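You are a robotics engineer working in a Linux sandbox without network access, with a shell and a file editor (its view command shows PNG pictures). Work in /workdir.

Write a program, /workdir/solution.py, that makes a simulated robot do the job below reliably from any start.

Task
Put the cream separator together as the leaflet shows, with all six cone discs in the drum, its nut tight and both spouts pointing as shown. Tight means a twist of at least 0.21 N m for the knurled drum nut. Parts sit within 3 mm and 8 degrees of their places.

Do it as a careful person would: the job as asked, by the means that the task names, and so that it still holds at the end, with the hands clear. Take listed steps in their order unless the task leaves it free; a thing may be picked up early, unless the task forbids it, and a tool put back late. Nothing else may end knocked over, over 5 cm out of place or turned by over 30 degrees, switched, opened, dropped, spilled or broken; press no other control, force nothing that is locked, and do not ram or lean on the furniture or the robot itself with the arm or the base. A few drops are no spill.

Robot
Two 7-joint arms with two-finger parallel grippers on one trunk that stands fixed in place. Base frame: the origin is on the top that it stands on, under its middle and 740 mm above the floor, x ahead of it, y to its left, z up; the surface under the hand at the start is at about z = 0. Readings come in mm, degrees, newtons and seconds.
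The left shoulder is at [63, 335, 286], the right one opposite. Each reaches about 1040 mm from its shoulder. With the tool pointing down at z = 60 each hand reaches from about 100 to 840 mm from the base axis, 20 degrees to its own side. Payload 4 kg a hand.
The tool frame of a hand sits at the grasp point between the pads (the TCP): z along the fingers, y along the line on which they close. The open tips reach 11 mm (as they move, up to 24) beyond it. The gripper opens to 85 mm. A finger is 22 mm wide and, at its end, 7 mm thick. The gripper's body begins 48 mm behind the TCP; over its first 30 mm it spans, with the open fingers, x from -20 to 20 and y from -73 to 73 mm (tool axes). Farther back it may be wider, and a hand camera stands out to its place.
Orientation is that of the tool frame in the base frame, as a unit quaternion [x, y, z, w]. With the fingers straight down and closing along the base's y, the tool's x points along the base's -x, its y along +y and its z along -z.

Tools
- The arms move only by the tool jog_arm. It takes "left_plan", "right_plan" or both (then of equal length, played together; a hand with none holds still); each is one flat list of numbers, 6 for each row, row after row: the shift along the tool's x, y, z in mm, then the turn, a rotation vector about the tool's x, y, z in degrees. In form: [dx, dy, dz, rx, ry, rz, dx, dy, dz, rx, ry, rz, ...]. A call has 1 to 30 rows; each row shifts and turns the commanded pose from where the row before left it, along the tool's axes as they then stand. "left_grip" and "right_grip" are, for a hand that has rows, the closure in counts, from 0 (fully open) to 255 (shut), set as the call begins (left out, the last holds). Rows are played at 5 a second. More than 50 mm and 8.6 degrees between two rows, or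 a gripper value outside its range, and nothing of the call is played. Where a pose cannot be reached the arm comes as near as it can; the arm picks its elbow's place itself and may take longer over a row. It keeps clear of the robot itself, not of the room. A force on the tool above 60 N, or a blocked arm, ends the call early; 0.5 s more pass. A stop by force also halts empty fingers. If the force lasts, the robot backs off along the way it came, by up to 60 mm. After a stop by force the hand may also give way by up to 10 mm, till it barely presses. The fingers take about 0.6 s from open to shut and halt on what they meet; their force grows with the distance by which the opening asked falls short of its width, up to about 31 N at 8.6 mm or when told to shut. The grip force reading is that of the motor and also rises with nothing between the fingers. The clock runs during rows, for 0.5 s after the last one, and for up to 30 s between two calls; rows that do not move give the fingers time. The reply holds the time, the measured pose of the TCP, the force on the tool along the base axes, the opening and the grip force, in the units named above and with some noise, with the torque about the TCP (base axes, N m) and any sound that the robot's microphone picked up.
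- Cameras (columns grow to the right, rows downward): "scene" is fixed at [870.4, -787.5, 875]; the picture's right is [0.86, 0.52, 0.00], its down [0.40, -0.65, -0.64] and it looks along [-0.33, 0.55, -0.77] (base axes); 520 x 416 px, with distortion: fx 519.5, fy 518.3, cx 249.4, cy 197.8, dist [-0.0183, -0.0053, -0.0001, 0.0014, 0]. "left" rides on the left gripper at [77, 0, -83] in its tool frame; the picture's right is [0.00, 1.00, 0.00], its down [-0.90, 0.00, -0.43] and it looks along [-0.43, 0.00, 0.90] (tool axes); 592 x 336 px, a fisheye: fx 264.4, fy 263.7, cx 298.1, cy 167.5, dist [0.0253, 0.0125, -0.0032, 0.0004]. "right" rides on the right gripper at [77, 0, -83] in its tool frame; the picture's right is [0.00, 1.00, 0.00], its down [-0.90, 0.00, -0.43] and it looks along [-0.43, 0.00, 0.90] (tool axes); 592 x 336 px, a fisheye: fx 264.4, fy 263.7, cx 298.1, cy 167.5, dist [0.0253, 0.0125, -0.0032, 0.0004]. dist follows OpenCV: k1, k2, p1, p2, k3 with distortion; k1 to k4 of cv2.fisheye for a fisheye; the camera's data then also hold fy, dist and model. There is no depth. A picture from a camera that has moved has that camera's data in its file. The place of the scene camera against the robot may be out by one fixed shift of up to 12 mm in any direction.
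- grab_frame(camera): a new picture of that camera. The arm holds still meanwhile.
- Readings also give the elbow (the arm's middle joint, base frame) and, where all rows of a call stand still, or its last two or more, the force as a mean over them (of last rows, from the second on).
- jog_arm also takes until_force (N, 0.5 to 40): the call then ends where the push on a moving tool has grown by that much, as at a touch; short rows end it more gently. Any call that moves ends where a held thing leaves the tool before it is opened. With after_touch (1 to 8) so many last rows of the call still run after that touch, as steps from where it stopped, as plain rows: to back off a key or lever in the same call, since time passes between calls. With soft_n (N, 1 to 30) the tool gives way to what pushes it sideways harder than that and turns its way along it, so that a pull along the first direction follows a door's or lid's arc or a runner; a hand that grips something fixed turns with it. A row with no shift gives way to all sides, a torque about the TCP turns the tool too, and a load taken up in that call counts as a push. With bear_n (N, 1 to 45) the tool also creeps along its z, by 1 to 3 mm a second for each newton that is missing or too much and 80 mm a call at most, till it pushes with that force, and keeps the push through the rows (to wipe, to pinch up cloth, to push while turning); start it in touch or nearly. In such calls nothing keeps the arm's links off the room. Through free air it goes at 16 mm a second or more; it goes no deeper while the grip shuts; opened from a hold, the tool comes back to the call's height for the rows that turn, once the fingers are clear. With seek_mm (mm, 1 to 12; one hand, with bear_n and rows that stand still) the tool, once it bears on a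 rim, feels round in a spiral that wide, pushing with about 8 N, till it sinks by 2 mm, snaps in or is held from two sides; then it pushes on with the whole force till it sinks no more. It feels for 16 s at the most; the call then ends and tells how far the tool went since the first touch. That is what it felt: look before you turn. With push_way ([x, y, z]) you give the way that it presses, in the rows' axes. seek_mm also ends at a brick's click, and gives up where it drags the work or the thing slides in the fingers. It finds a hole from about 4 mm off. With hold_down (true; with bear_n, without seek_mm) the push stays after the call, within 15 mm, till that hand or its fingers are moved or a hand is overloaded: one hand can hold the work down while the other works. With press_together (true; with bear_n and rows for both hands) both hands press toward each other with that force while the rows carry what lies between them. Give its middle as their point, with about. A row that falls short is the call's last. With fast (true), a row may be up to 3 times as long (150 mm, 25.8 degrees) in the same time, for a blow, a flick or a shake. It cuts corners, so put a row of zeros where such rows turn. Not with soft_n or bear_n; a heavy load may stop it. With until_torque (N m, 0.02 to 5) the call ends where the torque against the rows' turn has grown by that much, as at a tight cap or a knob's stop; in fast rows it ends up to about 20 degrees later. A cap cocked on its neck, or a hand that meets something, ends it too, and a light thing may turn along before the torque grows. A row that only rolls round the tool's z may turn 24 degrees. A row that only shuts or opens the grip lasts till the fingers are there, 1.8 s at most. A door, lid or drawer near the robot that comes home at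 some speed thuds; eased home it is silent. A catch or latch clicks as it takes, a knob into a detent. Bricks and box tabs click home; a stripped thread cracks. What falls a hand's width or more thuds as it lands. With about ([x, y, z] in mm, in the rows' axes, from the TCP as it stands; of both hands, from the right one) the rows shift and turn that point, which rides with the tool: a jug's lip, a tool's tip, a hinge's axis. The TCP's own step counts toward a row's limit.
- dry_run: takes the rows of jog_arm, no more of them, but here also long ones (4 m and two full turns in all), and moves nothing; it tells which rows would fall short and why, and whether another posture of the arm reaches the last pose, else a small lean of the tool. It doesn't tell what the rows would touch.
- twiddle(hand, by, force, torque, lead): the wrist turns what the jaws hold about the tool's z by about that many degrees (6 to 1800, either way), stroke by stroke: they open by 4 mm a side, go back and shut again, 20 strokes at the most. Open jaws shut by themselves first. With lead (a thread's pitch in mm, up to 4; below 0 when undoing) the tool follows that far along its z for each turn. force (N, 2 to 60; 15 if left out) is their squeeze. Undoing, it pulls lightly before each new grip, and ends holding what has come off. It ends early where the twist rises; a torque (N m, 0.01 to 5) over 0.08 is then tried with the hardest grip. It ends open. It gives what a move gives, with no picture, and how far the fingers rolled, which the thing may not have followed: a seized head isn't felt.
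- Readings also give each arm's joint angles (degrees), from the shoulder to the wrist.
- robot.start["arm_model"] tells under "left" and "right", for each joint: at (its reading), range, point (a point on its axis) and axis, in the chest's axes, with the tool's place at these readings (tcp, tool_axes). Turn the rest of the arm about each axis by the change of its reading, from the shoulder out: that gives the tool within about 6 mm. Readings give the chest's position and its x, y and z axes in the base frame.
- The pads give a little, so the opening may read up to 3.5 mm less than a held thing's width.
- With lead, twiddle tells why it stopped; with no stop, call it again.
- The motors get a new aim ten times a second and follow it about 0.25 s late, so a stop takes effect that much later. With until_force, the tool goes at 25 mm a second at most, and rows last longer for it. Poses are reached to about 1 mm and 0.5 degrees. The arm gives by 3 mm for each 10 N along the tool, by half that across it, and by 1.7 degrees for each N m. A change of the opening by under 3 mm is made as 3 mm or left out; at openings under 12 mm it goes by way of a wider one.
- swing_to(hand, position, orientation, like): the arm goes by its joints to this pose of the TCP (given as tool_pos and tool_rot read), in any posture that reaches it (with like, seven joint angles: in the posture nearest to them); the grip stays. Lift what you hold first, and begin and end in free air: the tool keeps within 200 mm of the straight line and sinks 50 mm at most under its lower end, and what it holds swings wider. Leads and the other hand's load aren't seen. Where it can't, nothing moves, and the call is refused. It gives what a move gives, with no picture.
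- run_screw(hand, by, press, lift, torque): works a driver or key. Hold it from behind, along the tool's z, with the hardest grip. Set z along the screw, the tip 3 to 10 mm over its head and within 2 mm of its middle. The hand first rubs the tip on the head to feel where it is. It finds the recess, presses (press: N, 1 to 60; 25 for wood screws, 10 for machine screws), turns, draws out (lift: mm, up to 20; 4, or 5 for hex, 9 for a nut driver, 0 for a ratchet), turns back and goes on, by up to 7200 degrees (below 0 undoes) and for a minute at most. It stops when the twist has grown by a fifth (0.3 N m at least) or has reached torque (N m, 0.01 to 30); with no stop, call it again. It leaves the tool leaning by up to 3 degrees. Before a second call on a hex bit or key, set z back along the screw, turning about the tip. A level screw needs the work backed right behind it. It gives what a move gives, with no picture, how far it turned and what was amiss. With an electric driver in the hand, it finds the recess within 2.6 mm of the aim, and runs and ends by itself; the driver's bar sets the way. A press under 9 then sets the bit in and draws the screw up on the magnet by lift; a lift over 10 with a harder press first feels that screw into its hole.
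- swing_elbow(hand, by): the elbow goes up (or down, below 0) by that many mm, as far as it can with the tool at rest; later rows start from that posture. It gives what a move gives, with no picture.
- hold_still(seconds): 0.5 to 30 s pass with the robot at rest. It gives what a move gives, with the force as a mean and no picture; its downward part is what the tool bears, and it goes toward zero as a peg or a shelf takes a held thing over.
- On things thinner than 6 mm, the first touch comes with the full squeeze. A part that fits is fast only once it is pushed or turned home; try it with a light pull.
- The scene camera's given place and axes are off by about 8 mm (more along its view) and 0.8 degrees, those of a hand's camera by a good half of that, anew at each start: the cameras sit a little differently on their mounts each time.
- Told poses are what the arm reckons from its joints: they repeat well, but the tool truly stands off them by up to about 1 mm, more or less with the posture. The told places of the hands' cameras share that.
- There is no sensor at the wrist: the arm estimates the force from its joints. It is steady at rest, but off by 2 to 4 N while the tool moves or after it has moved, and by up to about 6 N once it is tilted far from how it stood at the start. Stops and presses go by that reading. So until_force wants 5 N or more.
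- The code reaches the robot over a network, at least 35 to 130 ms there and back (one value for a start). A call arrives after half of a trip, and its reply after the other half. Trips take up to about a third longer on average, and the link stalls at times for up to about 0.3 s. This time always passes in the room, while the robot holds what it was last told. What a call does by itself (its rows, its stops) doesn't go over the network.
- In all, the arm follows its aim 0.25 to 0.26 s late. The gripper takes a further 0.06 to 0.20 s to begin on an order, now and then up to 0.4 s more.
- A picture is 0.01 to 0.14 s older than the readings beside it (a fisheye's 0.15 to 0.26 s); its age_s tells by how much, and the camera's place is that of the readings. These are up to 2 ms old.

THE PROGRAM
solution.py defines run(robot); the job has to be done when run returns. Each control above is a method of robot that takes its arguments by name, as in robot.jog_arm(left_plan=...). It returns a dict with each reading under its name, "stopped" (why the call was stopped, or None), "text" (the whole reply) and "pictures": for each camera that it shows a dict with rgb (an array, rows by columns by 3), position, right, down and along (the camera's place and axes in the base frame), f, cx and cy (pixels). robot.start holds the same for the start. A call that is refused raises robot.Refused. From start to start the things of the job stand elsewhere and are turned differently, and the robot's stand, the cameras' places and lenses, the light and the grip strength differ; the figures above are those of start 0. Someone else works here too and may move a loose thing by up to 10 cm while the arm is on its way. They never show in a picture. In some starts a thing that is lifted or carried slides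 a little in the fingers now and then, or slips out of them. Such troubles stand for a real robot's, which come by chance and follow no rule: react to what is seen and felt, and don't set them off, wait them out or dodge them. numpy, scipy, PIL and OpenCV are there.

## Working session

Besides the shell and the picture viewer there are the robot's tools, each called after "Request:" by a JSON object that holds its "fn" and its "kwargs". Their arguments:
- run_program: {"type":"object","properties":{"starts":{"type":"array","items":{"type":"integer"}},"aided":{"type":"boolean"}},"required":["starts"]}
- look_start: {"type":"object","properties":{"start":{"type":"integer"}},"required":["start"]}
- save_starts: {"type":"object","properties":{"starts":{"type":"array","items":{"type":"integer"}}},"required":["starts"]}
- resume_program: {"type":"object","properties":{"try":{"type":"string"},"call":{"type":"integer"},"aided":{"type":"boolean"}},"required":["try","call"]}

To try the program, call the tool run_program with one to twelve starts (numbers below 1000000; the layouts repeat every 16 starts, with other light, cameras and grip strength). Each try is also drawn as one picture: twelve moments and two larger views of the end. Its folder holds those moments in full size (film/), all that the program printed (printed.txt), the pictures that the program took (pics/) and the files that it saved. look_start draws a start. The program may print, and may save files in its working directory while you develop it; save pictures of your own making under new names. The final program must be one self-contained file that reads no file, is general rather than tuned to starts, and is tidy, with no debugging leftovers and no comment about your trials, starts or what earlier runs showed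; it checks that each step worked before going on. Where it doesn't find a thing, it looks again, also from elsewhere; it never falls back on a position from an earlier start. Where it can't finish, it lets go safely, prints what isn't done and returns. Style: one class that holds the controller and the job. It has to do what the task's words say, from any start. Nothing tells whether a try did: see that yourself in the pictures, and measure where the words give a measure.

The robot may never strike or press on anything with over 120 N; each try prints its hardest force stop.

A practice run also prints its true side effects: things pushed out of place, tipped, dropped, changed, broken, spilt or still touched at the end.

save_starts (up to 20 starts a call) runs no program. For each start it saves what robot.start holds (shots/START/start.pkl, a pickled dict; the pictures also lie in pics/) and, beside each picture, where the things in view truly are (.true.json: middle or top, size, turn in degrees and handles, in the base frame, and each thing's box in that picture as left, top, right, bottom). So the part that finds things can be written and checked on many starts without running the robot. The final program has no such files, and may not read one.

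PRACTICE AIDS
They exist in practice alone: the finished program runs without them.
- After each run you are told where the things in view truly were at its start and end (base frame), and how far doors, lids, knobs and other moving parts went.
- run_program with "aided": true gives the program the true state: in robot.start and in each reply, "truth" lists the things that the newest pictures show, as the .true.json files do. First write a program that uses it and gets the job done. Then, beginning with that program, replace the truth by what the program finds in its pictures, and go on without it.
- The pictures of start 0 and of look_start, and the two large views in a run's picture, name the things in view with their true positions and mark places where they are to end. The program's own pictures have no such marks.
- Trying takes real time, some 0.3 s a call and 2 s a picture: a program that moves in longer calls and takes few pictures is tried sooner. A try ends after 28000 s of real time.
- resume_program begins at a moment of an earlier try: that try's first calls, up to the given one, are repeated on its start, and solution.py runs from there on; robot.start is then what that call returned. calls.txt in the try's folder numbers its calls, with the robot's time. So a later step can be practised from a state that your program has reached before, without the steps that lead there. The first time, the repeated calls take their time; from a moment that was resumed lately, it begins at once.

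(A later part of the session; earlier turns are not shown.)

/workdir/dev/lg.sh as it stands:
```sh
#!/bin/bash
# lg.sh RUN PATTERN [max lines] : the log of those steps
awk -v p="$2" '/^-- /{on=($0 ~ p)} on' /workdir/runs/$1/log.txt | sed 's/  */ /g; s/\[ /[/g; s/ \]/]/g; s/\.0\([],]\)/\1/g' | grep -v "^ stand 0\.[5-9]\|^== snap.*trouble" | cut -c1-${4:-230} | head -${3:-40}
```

```bash
cd /workdir/dev; cat hunts.py; cat mock.py
```

```text
"""dataset of recorded hunts: the three first views round the place of loss, and where the part was"""
exec(open('/workdir/dev/pv.py').read().split("if __name__")[0])
import re
def vec(s): return np.array([float(x) for x in s.replace(',',' ').split()])
def cases(pattern):
    out=[]
    for f in sorted(glob.glob(f'/workdir/runs/{pattern}/log.txt')):
        run=f.split('/')[-2]; L=open(f).read().split('\n'); fitted=[]; kind=None; snap=0
        pics=sorted(int(os.path.basename(p)[1:5]) for p in glob.glob(f'/workdir/runs/{run}/p*.pkl'))
        for i,l in enumerate(L):
            if l.startswith('-- '): kind=l.split(' ',2)[2]
            m=re.match(r'== snap (\d+) t=\S+ cpu=\d+ (.*)',l)
            if m:
                snap=int(m[1])
                if m[2] not in('trouble','survey','error'): fitted.append(m[2])
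            if l.startswith('  HUNT'):
                found=None; tr=None
                for k in L[i+1:]:
                    if k.startswith('  found'):
                        found=k; break
                    if k.startswith(('--','Giving','Trying')): break
                ex=[(float(re.search(r'e\d+ (\S+)',a)[1]),vec(re.search(r'\[([^\]]*)\]',a)[1]),float(c.split()[1]),int(c.split()[2][1:5])) for a,c in zip(L[i:],L[i+1:i+60]) if c.startswith('  examined')]
                j=i+1
                while j<len(L) and not L[j].startswith(('--','Giving','Trying','  found')): j+=1
                ex=[(vec(re.search(r'\[([^\]]*)\]',a)[1]),float(c.split()[1]),int(c.split()[2][1:5]),'e36' in a) for a,c in zip(L[i:j],L[i+1:j]) if c.startswith('  examined')]
                if not ex: continue
                first=[n for n in pics if n>snap]; first=first[3:] if ex[0][3] and not any('e18' in x for x in L[i+1:i+3]) else first
                best=max(ex,key=lambda e:e[1])
                out.append(SimpleNamespace(run=run,kind=kind,fitted=list(fitted),pics=first,middle=best[0],score=best[1],on_machine=best[3],n=len(ex),place=vec(re.search(r'\[([^\]]*)\]',l)[1])))
    return out
def steps_of(kinds):
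    out=[]; pool=list(LEAFLET)
    for k in kinds:
        s=next(s for s in pool if s.kind==k); pool=[p for p in pool if p is not s]; out.append(s)
    return out
def load_case(c,pics):
    V=[pload(find(c.run,n)) for n in pics]; b=V[-1][1]; b.fitted=steps_of(c.fitted); return [v for v,_ in V],b
if __name__=='__main__':
    C=cases('045_*')+cases('046_*')+cases('049_*')+cases('050_*')
    for c in C:
        if c.run=='050_start134' and c.kind=='drum nut': c.middle=np.array([367,-243,14.]); c.score=0.7
    C=[c for c in C if c.score>0.6 and not c.on_machine and c.middle[2]<90]
    pickle.dump(C,open('hunts.pkl','wb')); print(len(C))
    import collections; print(collections.Counter(c.kind for c in C)); print(sorted(int(norm((c.place-c.middle)[:2])) for c in C)); print([c.n for c in C])
"""kinematic stand-in: catches crashes only"""
import sys, os, pickle, glob, numpy as np
from scipy.spatial.transform import Rotation
G={}; exec(compile(open('/workdir/solution.py').read(),'solution.py','exec'),G)
S=int(sys.argv[1]); stand,things=pickle.load(open(f'/workdir/dev/world{S}.pkl','rb'))
class Mock:
    Refused=type('Refused',(Exception,),{})
    def __init__(s,d):
        s.s=pickle.load(open('/workdir/shots/4/start.pkl','rb')); s.pic={h:pickle.load(open(f'{d}/{h[0]}_over0.pkl','rb'))['pic'] for h in('left','right')}
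        s.s.update(stopped=None,text=''); s.start=dict(s.s); s.rows=0
    def pose(s,h):
        p=G['shift'](s.s[h+'_tool_pos']); p[:3,:3]=Rotation.from_quat(s.s[h+'_tool_rot']).as_matrix(); return p
    def jog_arm(s,**k):
        for h in('left','right'):
            if h+'_plan' in k:
                p=s.pose(h); R=np.reshape(k[h+'_plan'],(-1,6)); assert len(R)<=30
                for r in R:
                    assert np.linalg.norm(r[:3])<=50 and (np.linalg.norm(r[3:])<=8.6 or np.linalg.norm(r[3:5])<1e-6 and abs(r[5])<=24),r
                    p=p@G['motion'](r)
                    if G['slack'](h,p)<-2: print('SLACK',h,round(G['slack'](h,p)),p[:3,3].round())
                s.s[h+'_elbow']=G['elbow_for'](h,p)[0]; s.s[h+'_tool_pos']=list(p[:3,3]); s.s[h+'_tool_rot']=Rotation.from_matrix(p[:3,:3]).as_quat(); s.s['time']+=.2*len(R)+.6
                if h+'_grip' in k: s.s[h+'_opening']=85.3-.3345*k[h+'_grip'] if k[h+'_grip']<255 else W[0]; s.s[h+'_finger_force']=.5
        return dict(s.s,stopped=None)
    def grab_frame(s,camera):
        P=dict(s.pic[camera]); c=s.pose(camera)@G['MOUNT']; P.update(position=c[:3,3],right=c[:3,0],down=c[:3,1],along=c[:3,2],rgb=np.full_like(P['rgb'],128))
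        return dict(s.s,pictures={camera:P})
    def swing_elbow(s, **k): return s.jog_arm(**{k["hand"] + "_plan": [0] * 6})
    def swing_to(s,hand,position,orientation,**k): s.s[hand+'_tool_pos']=position; s.s[hand+'_tool_rot']=orientation; s.s[hand+'_elbow']=[0,0,900]; return dict(s.s)
    def twiddle(s,**k): return dict(s.s,stopped='rose to the torque',**{'fingers rolled':3})
    def __getattr__(s,n): return lambda **k: dict(s.s)
W=[0]; _plan=G['Assembler'].plan
def plan(s,st,th):
    p=_plan(s,st,th)
    if p and not s.load: W[0]=p.grip.width
    return p
G['Assembler'].plan=plan; G['aimed']=lambda v,k,p,o:(p,.6)
B=[]; A=G['Assembler']; init=A.__init__
A.__init__=lambda s,r:(init(s,r),B.append(s))[0]
G['mount_from_pads']=lambda v:G['MOUNT']; G['slide']=lambda v,sh,p,o,*a,**k:-np.linalg.norm(o,axis=1)
G['nudged']=lambda v,sh,p,*a,**k:G['raised'](p,8) if len(a[1])==7*7*19 else p
G['refine']=lambda v,sh,p,*a,**k:(p,.6); G['calibrate']=lambda v,st,m:(m,st)
G['candidates']=lambda l,sh,*a,**k:[stand if sh is G['SHAPES']['stand'] else [t.pose for t in things if G['SHAPES'][t.kind] is sh or t.kind=='rack' and sh is G['SHAPES']['full rack']][0]]
G['other_attitudes']=lambda v,k,g,o:[g]
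os.makedirs('/tmp/mock',exist_ok=True); os.chdir('/tmp/mock'); G['run'](Mock('/workdir/runs/006_start4'))
```

```bash
cd /workdir/dev; ./lg.sh 053_start140 "tap" 70 200
```

```text
-- 5 tap
 plan left merit 47.7 wide 40 grip 21.6/77 lean 8 [423.5 -135.1 112.5] z[4. -6.9] yaw -59.7
 fit tap 0.80 [424.7 -134.5 9.8] z[0. -0.] yaw 0.3
 moved 1.5 loc p0270_l_tap []
 push short -0.8 off [0.1 0.3 -0.8] F [-0.2, -1.7, -0.5] n 272
 shut 22.1
 picked l pos [424.1, -133.7, 144.3] open 22.1 19.9 q [50, 40, 0, 78, -1, 52, 9] elb 2 n 276
 DROP carry tap [497. -26. 340.]
Trying again: the part was dropped on purpose.
 trouble l pos [496.2, -25.5, 442.5] open 35.6 0.0 q [40, 32, 3, 38, -2, 101, 3] elb 1 n 278
 []
-- 5 tap
 HUNT [497. -26. 340.]
 anyhow e36 0.66 [513. 9. 262.] tilt 97
 examined 0.66 p0286_l_tap
 found [554.8 -29.9 269.6] z[-41.7 38.6] yaw 54.5 tilt 97 []
 plan left merit -106.2 wide 27 grip 9.4/26 lean 80 [534.9 -4. 286.2] z[2.6 -22.1] yaw -40.2
 moved 1.3 loc p0288_l_tap []
 push short 0.0 off [0. -0.4 0.2] F [-0.2, 0.1, -1.4] n 290
 shut 8.7
 held 0.33 d [-1.5 -1.2 -2.1] [-6. 4.6 -5.8] open 8.7 p0293_l_tap [] [554.4 -28.2 303.3]
 picked l pos [536.1, -4.4, 318.9] open 8.7 19.6 q [23, 28, -1, 70, -19, 69, 23] elb -1 n 293
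 meeting right merit 32.7 wide 40 grip 21.6 lean 8 tilts 65 31
 held 0.38 d [-4.7 -0.1 10.8] [-0.1 -32. 0.3] open 8.7 p0295_l_tap [] [441.3 5.4 390.2]
 offered l pos [424.4, 24.8, 420.5] open 8.7 19.9 q [17, -2, 6, 121, -80, 49, -44] elb -1 n 299
 taker r pos [377.1, 27.2, 537.3] open 39.6 0.0 q [53, 25, -29, 41, 46, 115, -90] elb -4 n 299
Trying again: the tap does not show to the other hand.
 trouble l pos [424.4, 24.8, 420.5] open 8.7 19.9 q [17, -2, 6, 121, -80, 49, -44] elb -1 n 299
 []
 ![300] right hand out of reach, approached as far as the arm can: row 3 (row 3: joint 6 at its end (1 is at the shoulder); short by 5.0 mm and 0.0 degrees)
-- 5 tap
 meeting right merit 27.6 wide 40 grip 21.6 lean 24 tilts 67 36
 held 0.44 d [-4.5 -0.4 6.3] [-0. -23.5 0.] open 8.7 p0303_l_tap [] [457.5 -15.6 391.2]
 offered l pos [434.4, 9.6, 418.6] open 8.7 19.7 q [20, -3, 2, 125, -92, 38, -29] elb 0 n 307
 taker r pos [370.2, 27.1, 519.3] open 39.6 0.1 q [71, 12, 3, 63, 31, 92, 27] elb 1 n 307
Trying again: the tap does not show to the other hand.
 trouble l pos [434.4, 9.6, 418.6] open 8.7 19.7 q [20, -3, 2, 125, -92, 38, -29] elb 0 n 307
 []
-- 5 tap
 NO MEETING
 SET DOWN
 plan left merit 38.6 wide 40 grip 21.6/77 lean 8 [399.3 24.7 102.6] z[7.5 2.7] yaw -160.0
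 place [400. 25. 0.] z[0. 0.] yaw -160.0 tilt 0 tool [392.3 24.6 43.1] z[27.7 -4.] yaw 160.3
 push short 0.5 off [0.9 -0. 0.5] F [-1.1, -0.4, -0.7] n 312
Trying again: the tap needed another grip.
 trouble l pos [369.7, 27.8, 76.9] open 21.6 0.0 q [85, 35, 35, 130, 73, 3, 66] elb -16 n 314
 []
-- 5 tap
 HUNT [400. 25. 0.]
 anyhow e18 0.55 [424. 7. 16.] tilt 76
 anyhow e18 0.47 [472. -11. 28.] tilt 102
 anyhow e18 0.36 [451. -30. 21.] tilt 87
 anyhow e18 0.34 [277. -49. 32.] tilt 148
 anyhow e18 0.40 [466. 15. 20.] tilt 83
 anyhow e18 0.47 [473. -11. 26.] tilt 98
 anyhow e18 0.36 [343. 126. 36.] tilt 54
 anyhow e18 0.31 [525. 155. 24.] tilt 66
 anyhow e10 0.60 [424. 7. 16.] tilt 78
 examined 0.60 p0327_l_tap
 anyhow e10 0.33 [469. -18. 31.] tilt 108
 examined 0.31 p0334_l_tap
 anyhow e36 0.56 [424. 7. 15.] tilt 77
 examined 0.56 p0342_l_tap
 unfold l pos [469.2, 450.1, 300.5] open 85.1 0.1 q [-34, 18, -25, 86, 8, 76, 8] elb -5 n 344
 unfolded l pos [470.1, 450, 300.5] open 85.1 0.0 q [-34, 19, -25, 86, 8, 76, 8] elb -4 n 345
 anyhow e36 0.29 [527. 27. 279.] tilt 149
 examined 0.24 p0351_l_tap
 anyhow e18 0.37 [302. -689. 29.] tilt 130
 anyhow e18 0.48 [448. -8. 36.] tilt 140
 anyhow e18 0.29 [502. -688. 34.] tilt 56
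```

```bash
cd /workdir/dev; ./lg.sh 053_start143 "drum bottom|drum hood" 200 170 | grep -n "HUNT\|examined\|found\|DROP\|anyhow\|Trying" | cut -c1-150 | head -90
```

```text
8: DROP carry drum bottom [621. -304. 74.]
9:Trying again: the part was dropped on purpose.
13: HUNT [621. -304. 74.]
14: anyhow e18 0.46 [655. -304. 45.] tilt 67
15: anyhow e18 0.23 [657. -588. 39.] tilt 138
16: anyhow e18 0.26 [659. -639. 36.] tilt 48
17: anyhow e18 0.35 [614. -301. 32.] tilt 105
18: anyhow e18 0.23 [667. -622. 49.] tilt 150
19: anyhow e18 0.30 [570. -188. 33.] tilt 110
20: anyhow e18 0.25 [660. -583. 43.] tilt 138
21: anyhow e18 0.33 [574. -190. 32.] tilt 119
22: anyhow e10 0.50 [656. -304. 45.] tilt 67
23: examined 0.50 p0104_r_drum_bottom
24: anyhow e10 0.29 [613. -297. 36.] tilt 105
25: examined 0.14 p0110_r_drum_bottom
26: anyhow e10 0.21 [575. -188. 39.] tilt 124
27: examined 0.00 p0116_r_drum_bottom
28: anyhow e36 0.57 [655. -304. 45.] tilt 68
29: examined 0.57 p0122_r_drum_bottom
30: anyhow e36 0.24 [528. -95. 136.] tilt 120
31: examined 0.12 p0128_r_drum_bottom
32: anyhow e18 0.51 [655. -303. 44.] tilt 67
33: anyhow e18 0.38 [671. -287. 76.] tilt 69
34: anyhow e18 0.21 [671. -631. 26.] tilt 100
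35: anyhow e18 0.28 [683. -499. 26.] tilt 94
36: anyhow e18 0.20 [450. -753. 22.] tilt 103
37: anyhow e18 0.26 [683. -512. 29.] tilt 94
38: anyhow e18 0.39 [695. -356. 37.] tilt 97
39: anyhow e18 0.35 [627. -298. 46.] tilt 29
40: anyhow e10 0.27 [695. -369. 34.] tilt 123
41: examined 0.03 p0149_r_drum_bottom
42: anyhow e10 0.37 [671. -297. 56.] tilt 105
43: examined 0.31 p0155_r_drum_bottom
44: anyhow e18 0.39 [490. -759. 46.] tilt 143
45: anyhow e18 0.25 [478. 150. 42.] tilt 94
46: anyhow e18 0.29 [421. 166. 37.] tilt 110
47: anyhow e18 0.24 [478. 149. 37.] tilt 95
48: anyhow e18 0.38 [468. -769. 36.] tilt 68
49: anyhow e18 0.21 [433. 151. 39.] tilt 83
50: anyhow e18 0.34 [450. -750. 31.] tilt 90
51: anyhow e18 0.30 [444. 197. 38.] tilt 101
52: anyhow e10 0.12 [494. -753. 30.] tilt 82
53: examined 0.12 p0174_r_drum_bottom
54: anyhow e10 0.11 [480. -763. 32.] tilt 94
55: examined 0.11 p0181_r_drum_bottom
56: anyhow e10 0.12 [441. -747. 39.] tilt 76
57: examined 0.12 p0189_r_drum_bottom
58: found [625.6 -302.5 32.2] z[52.9 -3.] yaw -3.6 tilt 68 ['T[664, -305, 48] y-143.0 t68 z[-1, 98]']
74:Trying again: the drum bottom needed another grip.
90: DROP carry drum hood [515. -163. 216.]
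91:Trying again: the part was dropped on purpose.
95: HUNT [515. -163. 216.]
96: anyhow e18 0.49 [469. -275. 33.] tilt 122
97: anyhow e18 0.49 [469. -275. 33.] tilt 122
98: anyhow e18 0.27 [635. -100. 34.] tilt 100
99: anyhow e18 0.27 [648. -414. 39.] tilt 100
100: anyhow e18 0.49 [469. -275. 33.] tilt 122
101: anyhow e18 0.50 [469. -275. 33.] tilt 122
102: anyhow e18 0.34 [484. -13. 31.] tilt 98
103: anyhow e18 0.21 [465. -48. 87.] tilt 75
104: anyhow e10 0.55 [469. -275. 34.] tilt 121
105: examined 0.55 p0275_r_drum_hood
106: anyhow e36 0.27 [519. -135. 45.] tilt 105
107: examined 0.10 p0281_r_drum_hood
108: anyhow e36 0.37 [538. -85. 160.] tilt 96
109: examined 0.06 p0287_r_drum_hood
110: anyhow e18 0.62 [714. -354. 36.] tilt 99
111: anyhow e10 0.35 [710. -341. 34.] tilt 105
112: examined 0.35 p0308_r_drum_hood
113: anyhow e18 0.52 [714. -297. 32.] tilt 99
114: anyhow e18 0.68 [713. -387. 39.] tilt 99
115: anyhow e10 0.27 [715. -390. 48.] tilt 76
116: examined 0.02 p0315_r_drum_hood
117: anyhow e18 0.44 [715. -175. 28.] tilt 99
118: anyhow e18 0.52 [715. -299. 28.] tilt 99
119: anyhow e18 0.48 [733. -262. 35.] tilt 87
120: anyhow e18 0.67 [714. -388. 37.] tilt 99
121: anyhow e10 0.35 [709. -301. 34.] tilt 106
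122: examined 0.35 p0321_r_drum_hood
123: anyhow e18 0.29 [473. 168. 75.] tilt 93
124: anyhow e18 0.31 [446. 189. 39.] tilt 84
125: anyhow e18 0.30 [437. 156. 41.] tilt 86
126: anyhow e18 0.33 [438. 167. 42.] tilt 86
127: anyhow e18 0.32 [481. 111. 55.] tilt 67
128: anyhow e18 0.36 [424. 109. 35.] tilt 113
129: anyhow e18 0.49 [514. 222. 43.] tilt 83
130: anyhow e10 0.24 [523. 210. 37.] tilt 89
131: examined 0.17 p0337_l_drum_hood
132: anyhow e10 0.24 [414. 97. 35.] tilt 101
133: examined 0.24 p0344_l_drum_hood
```

```bash
cd /workdir/dev; cat build.sh ed.py; awk 'length>108 {print FILENAME": "FNR": "length": "$0}' p1_geom.py p2_shapes.py p3_vision.py p3b_search.py p3c_fallen.py p4_arm.py p5_job.py; awk 'length>100' p[1-5]*.py | wc -l; python3 -m pyflakes --version; python3 -m pycodestyle --version; python3 -m black --version
```

```text
#!/bin/bash
cd /workdir/dev; cat p1_geom.py p2_shapes.py p3_vision.py p3b_search.py p3c_fallen.py p4_arm.py p5_job.py "$@" > ../solution.py; python3 -c "import ast;ast.parse(open('../solution.py').read())"
def sub(f, a, b, n=1):
    s = open(f).read(); assert s.count(a) >= 1, (f, a[:60]); assert n != 1 or s.count(a) == 1, (f, a[:60], s.count(a)); open(f, 'w').write(s.replace(a, b))
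def between(f, a, b, new):
    s = open(f).read(); assert s.count(a) == 1, (a, s.count(a)); i = s.index(a); j = s.index(b, i); open(f, 'w').write(s[:i] + new + s[j:])
p1_geom.py: 210: 110:     return [SimpleNamespace(**{**vars(piece), 'pose': pose @ piece.pose, 'middle': apply(pose, piece.middle)})
p5_job.py: 37: 110:                     grips=[grip_of(7.9, 21, (28, 22, 34))], round=False, drop=0, proud=0, leeway=2.5, way=-X),
p5_job.py: 108: 112:             for side, spin in itertools.product((-1, 1) if grip.wall else (0,), range(-165, 195, grip.spacing)):
p5_job.py: 417: 110:         return [self.view_from(hand, over @ pointing_down(outward(hand, place) + turned) @ shift(aside, 0, 0))
p5_job.py: 681: 111:                 guess = nudged(views, shape, seat, others, grid((3, 1), (3, 1), (7, 1)) + (6 - height / 2) * Z,
p5_job.py: 749: 112:             room = sum(min(headroom(heights, tool, points) + grip.press, headroom(heights, above, points)) > 0.5
p5_job.py: 791: 113:                          if all(headroom(heights, pose @ tool, hand_points(85)) > 30 for tool in tools.values())]
p5_job.py: 1075: 110:             return self.seat_for(step, inverse(square), outward(hand, self.stand[:3, 3]) + turned, height + 2)
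p5_job.py: 1177: 112:             self.lose(tool @ load.held, release if load.grip.to_seat and slack(self.hand, seated) > 0 else None)
90
python3.13: No module named pyflakes
python3.13: No module named pycodestyle
python3.13: No module named black
```

```bash
cd /workdir/dev; awk 'length>100 {print substr(FILENAME,1,3)":"FNR":"$0}' p1_geom.py p2_shapes.py p3_vision.py p3b_search.py p3c_fallen.py p4_arm.py p5_job.py
```

```text
p1_:147:        cloud=np.vstack([cloud, (spine + sweep(profile)).reshape(-1, 3), lid[:len(lid) * core.any()]]))
p1_:175:            half_chord = np.sqrt(np.maximum(piece.size ** 2 - dot(offset, offset) + abreast ** 2, 0))
p1_:210:    return [SimpleNamespace(**{**vars(piece), 'pose': pose @ piece.pose, 'middle': apply(pose, piece.middle)})
p3_:59:    offsets = steps[1:-1] + peak * 0.25 * (right - left) / np.maximum(2 * middle - left - right, 1e-6)
p3_:134:        focal=np.array([picture['f'], picture['fy']]), centre=np.array([picture['cx'], picture['cy']]),
p3_:136:        hand_bodies=[] if tool is None else fingers(tool, opening) + fingers(tool, opening, KNUCKLE))
p3b:49:    """Which pixels show neither the camera's own hand, nor one of the bodies, nor a board's edge."""
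p3b:87:            across = np.sqrt(np.abs((xx + yy) / 2 + (xx - yy) / 2 * np.cos(angles) + xy * np.sin(angles)))
p3b:130:                    part = layer(5 * level)[k, max(i, 0):rows + min(i, 0), max(j, 0):columns + min(j, 0)]
p3b:172:        return [(resting(kind, turn(X * 90 * (kind == 'crank')), floor), all_round) for floor in (0, 10)]
p3b:214:    poses = [shift((apply(guess, middle) - apply(pose, middle)) * (1, 1, 0)) @ pose for pose in poses]
p3b:216:    scores = np.array([slide(nearest_views(views, guess), shape, pose, offsets, others) for pose in poses])
p3b:270:    pose, score = refine(views, [piece], pose, (0.1, 0.1, 0.5, 0.1, 0.1, 3), others, (4, 3, 2), pose)
p3c:26:    return [(resting(kind, turn(X * tilt) @ centred, floor), range(0, 360, spacing if tilt % 180 else 360))
p3c:35:    return [turn(swing(Z, np.sqrt(1 - z * z) * heading(137.5 * k) + z * Z)) for k, z in enumerate(heights)]
p3c:44:    """For each attitude, where a part fits best near a place when it lies on one of the height maps."""
p3c:66:    shares = [len(traced(view, shape, pose, others)[0]) / len(outline(shape, pose, view.pose[:3, 3])[0])
p3c:76:            edges = edges_near(view, other, place, 1, [body for body in others if body[1] is not place])
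p3c:84:    """The pose near a place, in whatever attitude, in which a part fits the views best, and its score."""
p3c:90:            fits.append((pose, score * credibility(views, shape, pose, others) - 0.04 * max(sunk - 2.5, 0)))
p3c:99:        fits = fitted(SHAPES[kind], [aimed(views[:2], kind, pose, others)[0] for pose, _ in fits], (3, 2))
p4_:39:    """How far the wrist is twisted. Under a hand that leans steeply, much twist lowers the elbow."""
p4_:54:    """The tool's pose, drawn toward the middle of the arm's range by up to limit if it lies beyond."""
p4_:86:    way = [within_reach(hand, raised(pose, level - pose[2, 3]), 12) for pose, level in zip(way, levels)]
p4_:87:    return way[int(levels[0] < start[2, 3] + 1):] + [goal] * int(np.abs(way[-1] - goal).max() > 0.01)
p4_:113:    return np.vstack([np.linspace(SHOULDER[hand], elbow, 24)[4:], np.linspace(elbow, wrist, 12)]) - 58 * Z
p4_:117:    """Boxes round one half of the hand, its camera and the wrist: two corners and a spacing of points."""
p4_:131:        np.stack(np.meshgrid(*(np.linspace(a, b, int((b - a) / step) + 2) for a, b in zip(low, high))),
p4_:137:    """Whether the hand, coming in along its fingers, meets one of these points in the tool's frame."""
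p5_:31:                           grips=grips, round=yaw is None, drop=drop, proud=proud, leeway=leeway, way=-Z)
p5_:37:                    grips=[grip_of(7.9, 21, (28, 22, 34))], round=False, drop=0, proud=0, leeway=2.5, way=-X),
p5_:42:              grip_of(48, -1, awkward=16, press=3), drop=max(5 - 4 * k, 1.5), leeway=4) for k in range(6)),
p5_:44:    step_of('drum nut', 181, 14, grip_of(28.2, 2, (0, 11, -11, 22, -22, 33, -33), spacing=5), proud=8.1),
p5_:49:    step_of('float chamber', 197.6, 6, grip_of(8.9, 24, LEANS, wall=39.2), grip_of(79.4, 36.5, awkward=8)),
p5_:55:BY_THE_LIP, BY_BOTH_ENDS = rescue_grip(8.9, 35, wall=39.2), rescue_grip(41.6, 20.8, wall=31, slant=90)
p5_:108:            for side, spin in itertools.product((-1, 1) if grip.wall else (0,), range(-165, 195, grip.spacing)):
p5_:111:                    place = turn(Z * spin) @ shift(0, side * grip.wall, tips) @ turn(-X * side * grip.slant)
p5_:124:                grasp = shift(grip.at, 0, 0) @ spin @ place @ shift(aside, 0, depth - tip_reach(grip.width))
p5_:250:        return [*((SHAPES[thing.kind], thing.pose) for thing in self.things if thing.kind in BOARDS),
p5_:294:        return self.play(rows, bear_n=force, push_way=(-Z @ self.tool()[:3, :3]).tolist(), **options)
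p5_:305:            points = np.vstack([points, apply(self.load.held, skin_of(SHAPES[self.load.kind])[::5])])
p5_:313:            raise RuntimeError(f'the {self.load.kind} left the fingers' if self.load and self.load.gone
p5_:341:        """Swings the arm to its parking place and posture, if need be by way of a straight wrist."""
p5_:348:            self.play(rows_along([turn(share * bend, wrist) @ tool for share in np.linspace(0, 0.85, 16)]))
p5_:382:        """A view from about this pose: higher or nearer where the things or the reach ask for it."""
p5_:394:        return [self.view_from(hand, shift(x, y, 300) @ pointing_down(yaw)) for hand, x, y, yaw in stations]
p5_:417:        return [self.view_from(hand, over @ pointing_down(outward(hand, place) + turned) @ shift(aside, 0, 0))
p5_:453:                closer, others = self.views_round(pose[:3, 3], 150, (-45, 45)), self.bodies(without=BOARDS)
p5_:478:        for guess in filter(is_new, candidates(layer, main_body(kind), fallen_attitudes(kind), free)):
p5_:507:            views = self.tour(stations) if stations else self.views_round(place, 250, (-120, 0, 120), 50)
p5_:545:        score = min(refine([view], SHAPES['stand'], stand, [0.01] * 6, (), [2])[1] for view in views)
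p5_:578:        guess = nudged(views, shape, thing.pose, others, grid((reach, 1), (reach, 1), (0, 1)), turns)
p5_:603:            moved, shown = refine([view], whole, guess, (1.5, 1.5, 2, *spread[3:]), others, (3, 2, 2))
p5_:611:                    guess = nudged([view], whole, guess, others, offsets, np.outer(range(-9, 10, 3), Z))
p5_:612:                moved, shown = refine([view], whole, guess, (2, 2, *spread[2:5], 4), others, (3, 2, 2))
p5_:681:                guess = nudged(views, shape, seat, others, grid((3, 1), (3, 1), (7, 1)) + (6 - height / 2) * Z,
p5_:688:            home = misfit(step, inverse(self.stand) @ raised(pose, -height)) < step.leeway + height / 2
p5_:715:            spare = min(min(slack(hand, pose), headroom(heights, pose, points), 10) for pose in poses)
p5_:738:        skin, merit_at_stand = apply(thing.pose, skin_of(SHAPES[thing.kind])), self.judge(step, thing)
p5_:741:            tool, up, wide = thing.pose @ grasp, thing.pose[:3, :3] @ way, min(grip.width + play, 85.3)
p5_:746:            above = shift(up * max((skin @ up).max() + 22 - (apply(tool, points) @ up).min(), 32)) @ tool
p5_:747:            ease = min(min(slack(hand, pose), headroom(maps[0], np.eye(4), arm_points(hand, pose)) / 2)
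p5_:749:            room = sum(min(headroom(heights, tool, points) + grip.press, headroom(heights, above, points)) > 0.5
p5_:757:            yield SimpleNamespace(merit=merit, hand=hand, grip=grip, grasp=grasp, wide=wide, yaw=yaw,
p5_:761:        """The best of the plans; for a fallen part, one after which the other hand can take over."""
p5_:766:            if sort not in sorts and can_get_to(plan.hand, thing.pose @ plan.grasp @ plan.back, heights):
p5_:774:        """A plan for the other hand to take a part that is held like this, and the part's pose for it."""
p5_:781:                plans.append(SimpleNamespace(merit=merit, hand=hand, grip=grip, grasp=grasp, wide=wide,
p5_:791:                         if all(headroom(heights, pose @ tool, hand_points(85)) > 30 for tool in tools.values())]
p5_:799:        """Fingertips' poses on a part and ways from there, each with how crowded it is at the end."""
p5_:800:        shape, middle, points = SHAPES[thing.kind], middle_of(thing.kind, thing.pose), hand_points(0)
p5_:806:            tool = shift(middle) @ turn(np.cross(Z, way) * lean) @ pointing_down(outward(hand, middle))
p5_:862:        return SimpleNamespace(kind=thing.kind, grip=plan.grip, back=plan.back, source=thing, places=[],
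p5_:863:                               held=inverse(self.tool()) @ thing.pose, gone=False, unseen=0, offers=0,
p5_:910:        """Gives up a grip that is of no use at the stand: to the other hand, or else to the table."""
p5_:943:                self.move(self.tool() @ shift(0, 0, -65), stood_back(self.hand, self.tool()), step=20)
p5_:947:        """For each place on the bare table, the nearest to the stand first, a part's poses there."""
p5_:952:            poses = [pose @ rest for pose in poses if not heights[cells_of(apply(pose, skin))].any()]
p5_:957:        """A pose for the load on a clear patch of the table, from which it can be put on if possible."""
p5_:974:            places = itertools.chain(*(itertools.islice(self.clear_places(step.kind, rest, margin), 120)
p5_:1008:        merit, yaw = self.yaw_at_stand(self.hand, step, self.load.grip, self.load.held, beside_stand)
p5_:1075:            return self.seat_for(step, inverse(square), outward(hand, self.stand[:3, 3]) + turned, height + 2)
p5_:1077:        self.use(max(HANDS, key=lambda hand: min(slack(hand, hold(hand, 45)), 5) + (hand == self.hand)))
p5_:1092:            self.state = self.robot.twiddle(hand=self.hand, by=360, lead=NUT_PITCH, torque=NUT_TORQUE)
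p5_:1100:        """Rights the tap, which has play in its socket, between fingers that close along its lean."""
p5_:1109:        self.use(max(HANDS, key=lambda hand: min(slack(hand, hold(hand, 45)), 5) + (hand == self.hand)))
p5_:1128:        self.move(self.drawn_back(step, tool), opening=load.grip.width - 8 if step.drop else opening)
p5_:1170:        """After a mishap: frees the fingers of a lost load; now and then, doubts how a part lies."""
p5_:1177:            self.lose(tool @ load.held, release if load.grip.to_seat and slack(self.hand, seated) > 0 else None)
p5_:1206:            self.persist(functools.partial(self.fit, step), 20 if step.kind == 'sealing ring' else 14)
```

```bash
cd /workdir/dev; export OMP_NUM_THREADS=1 OPENBLAS_NUM_THREADS=1; cat pv.py; cat mock2.py | head -60; cat t40.py; ./build.sh x_debug.py r_all.py; time python3 mock.py 6 | tail -3; cp /tmp/mock/log.txt /tmp/mock_base.txt; wc -l /tmp/mock_base.txt
```

```text
"""pv.py run n1 n2 ...: saved pictures with the program's belief at that time (before the fit)"""
import sys, glob, pickle, os
exec(''.join(open('/workdir/dev/'+f).read() for f in ('p1_geom.py','p2_shapes.py','p3_vision.py','p3b_search.py','p3c_fallen.py','p4_arm.py','p5_job.py','x_debug.py')))
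from prof import pack
def pload(f, mounts=None):
    d=pickle.load(open(f,'rb')); b=Dev.__new__(Dev); vars(b).update(d['world']); h=d['hand']; b.state=d['read']; b.fitted=LEAFLET[:b.count]
    tool=told_pose(d['pic'])@inverse(MOUNT); tool[:3,3]=d['read'][h+'_tool_pos']
    v=make_view(d['pic'],tool@(mounts or b.mount)[h],tool,d['read'][h+'_opening']); v.rgb=d['pic']['rgb']; v.name=os.path.basename(f)[:-4]; v.hand=h; v.truth=d['truth']
    return v,b
def draw(v,bodies,crop=(148,20,448,320),s=2.1,cols=None):
    im=cv2.resize(v.rgb[crop[1]:crop[3],crop[0]:crop[2]],None,fx=s,fy=s,interpolation=cv2.INTER_CUBIC)
    for i,(sh,p) in enumerate(bodies):
        px=traced(v,sh,p,[b for j,b in enumerate(bodies) if j!=i and b[0][0].size<150])[1]
        for u in ((px-crop[:2]+0.5)*s-0.5): cv2.circle(im,tuple(np.round(u*8).astype(int)),7,(cols[i] if cols else (0,255,0)),-1,cv2.LINE_AA,3)
    cv2.putText(im,v.name,(2,14),0,0.5,(0,0,255),2); return im
def belief(v,b):
    B=b.bodies(); c=[(0,255,0)]*len(B)
    if b.load: B.append((SHAPES[b.load.kind],v.tool@b.load.held)); c.append((0,255,255))
    return B,c
def find(run,n): return glob.glob(f'/workdir/runs/{run}/p{int(n):04d}_*.pkl')[0]
def survey_of(run):
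    """the first tour's views with calibrated mounts, and the world after the survey"""
    snaps=sorted(glob.glob(f'/workdir/runs/{run}/snap*.pkl'),key=lambda f:int(f.split('snap')[-1][:-4]))
    b=Assembler(SimpleNamespace(start={})); vars(b).update(pickle.load(open(snaps[0],'rb'))); b.fitted=[]
    return [pload(f,b.mount)[0] for f in sorted(glob.glob(f'/workdir/runs/{run}/p*.pkl'))[:7]],b
if __name__=='__main__':
    run=sys.argv[1]; ims=[]; full='full' in sys.argv; raw='raw' in sys.argv
    for a in sys.argv[2:]:
        if a in('full','raw'): continue
        if ':' in a: run,a=a.split(':')
        v,b=pload(find(run,a)); B,c=belief(v,b)
        ims.append(draw(v,[] if raw else B,cols=c,**(dict(crop=(0,0,592,336),s=1.06) if full else {})))
    pack(ims,'/workdir/v/a.png')
"""mock with faked hunts: catches crashes in the recovery"""
src=open('/workdir/dev/mock.py').read().split("os.makedirs")[0]; exec(src)
rng=np.random.default_rng(int(sys.argv[2]))
def fake(views,kind,place,extent,supports,others):
    if extent==36: return G['shift'](0,0,0),0.1
    if extent==18:
        t=rng.choice([x for x in G['TILTS_AT_REST'].get(kind,(0,90,180)) if x>=0]); 
        LASTP[:]=[G['resting'](kind,G['shift'](rng.uniform(380,420),stand[1,3]+rng.uniform(20,60),0)@G['turn'](G['Z']*rng.uniform(0,360))@G['turn'](G['X']*(t if kind not in SEEN else 90*(kind=='crank')+85*(kind=='tap'))))]; SEEN.add(kind)
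    return LASTP[0],0.7
LASTP=[]; SEEN=set(); G['_fit_anyhow']=fake
cand=G['candidates']; G['candidates']=lambda l,sh,a,f,n=8: cand(l,sh) if n==8 else [np.eye(4)]
_co=A.close_on
def co(s,t,p): W[0]=p.grip.width; return _co(s,t,p)
A.close_on=co; G['showing_through']=lambda *a:0
G['SUBSETS'][:]=[G['SUBSETS'][int(sys.argv[2])%2]]
os.makedirs('/tmp/mock',exist_ok=True); os.chdir('/tmp/mock'); G['run'](Mock('/workdir/runs/006_start4'))
"""offline: plans for a tap that lies in the tank"""
exec(open('/workdir/dev/t24.py').read().split("def one")[0])
def one(seed):
    rng=np.random.default_rng(seed); b,st,th=setup('tap',85,seed); b.forget(th)
    H=height_map(b.bodies(),0); skin=skin_of(SHAPES['tap'])[::3]
    # a stable rest: lowest centre of mass near a random start
    from scipy.optimize import minimize
    def pose_of(x):
        p=shift(b.stand[:3,3]+[x[0],x[1],0])@turn(Z*x[2])@turn(X*x[3])@shift(0,0,-58)
        return raised(p,-headroom(H,p,skin))
    x=np.r_[rng.normal(0,12,2),rng.uniform(0,360),rng.uniform(60,110)]; z=lambda x:apply(pose_of(x),Z*58)[2]
    for _ in range(600):
        y=x+rng.normal(0,1,4)*[1,1,2,2]
        if z(y)<z(x): x=y
    th.pose=pose_of(x); b.things.append(th); t0=time.time(); p=b.plan(st,th)
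    d=f'tilt{x[3]:.0f} z{z(x):.0f} '
    if not p: return d+'NONE'
    b.forget(th); b.hand=p.hand
    m=p.direct or b.meeting(st,p.hand,p.grip,inverse(p.grasp))
    return d+f'{p.hand[0]}{p.grip.width}/{p.grip.tips} w{lean_of(th.pose@p.grasp):.0f} '+('seat' if p.direct else 'H' if m else 'T')+f' {time.time()-t0:.0f}s'
with Pool(2) as P: print(' | '.join(P.map(one,range(16),1)))
17 fitted; finished ; t 449.4000000000001 ['skim milk spout needed another grip.']
258 /tmp/mock_base.txt
real	0m10.752s
user	0m9.890s
sys	0m0.266s
```

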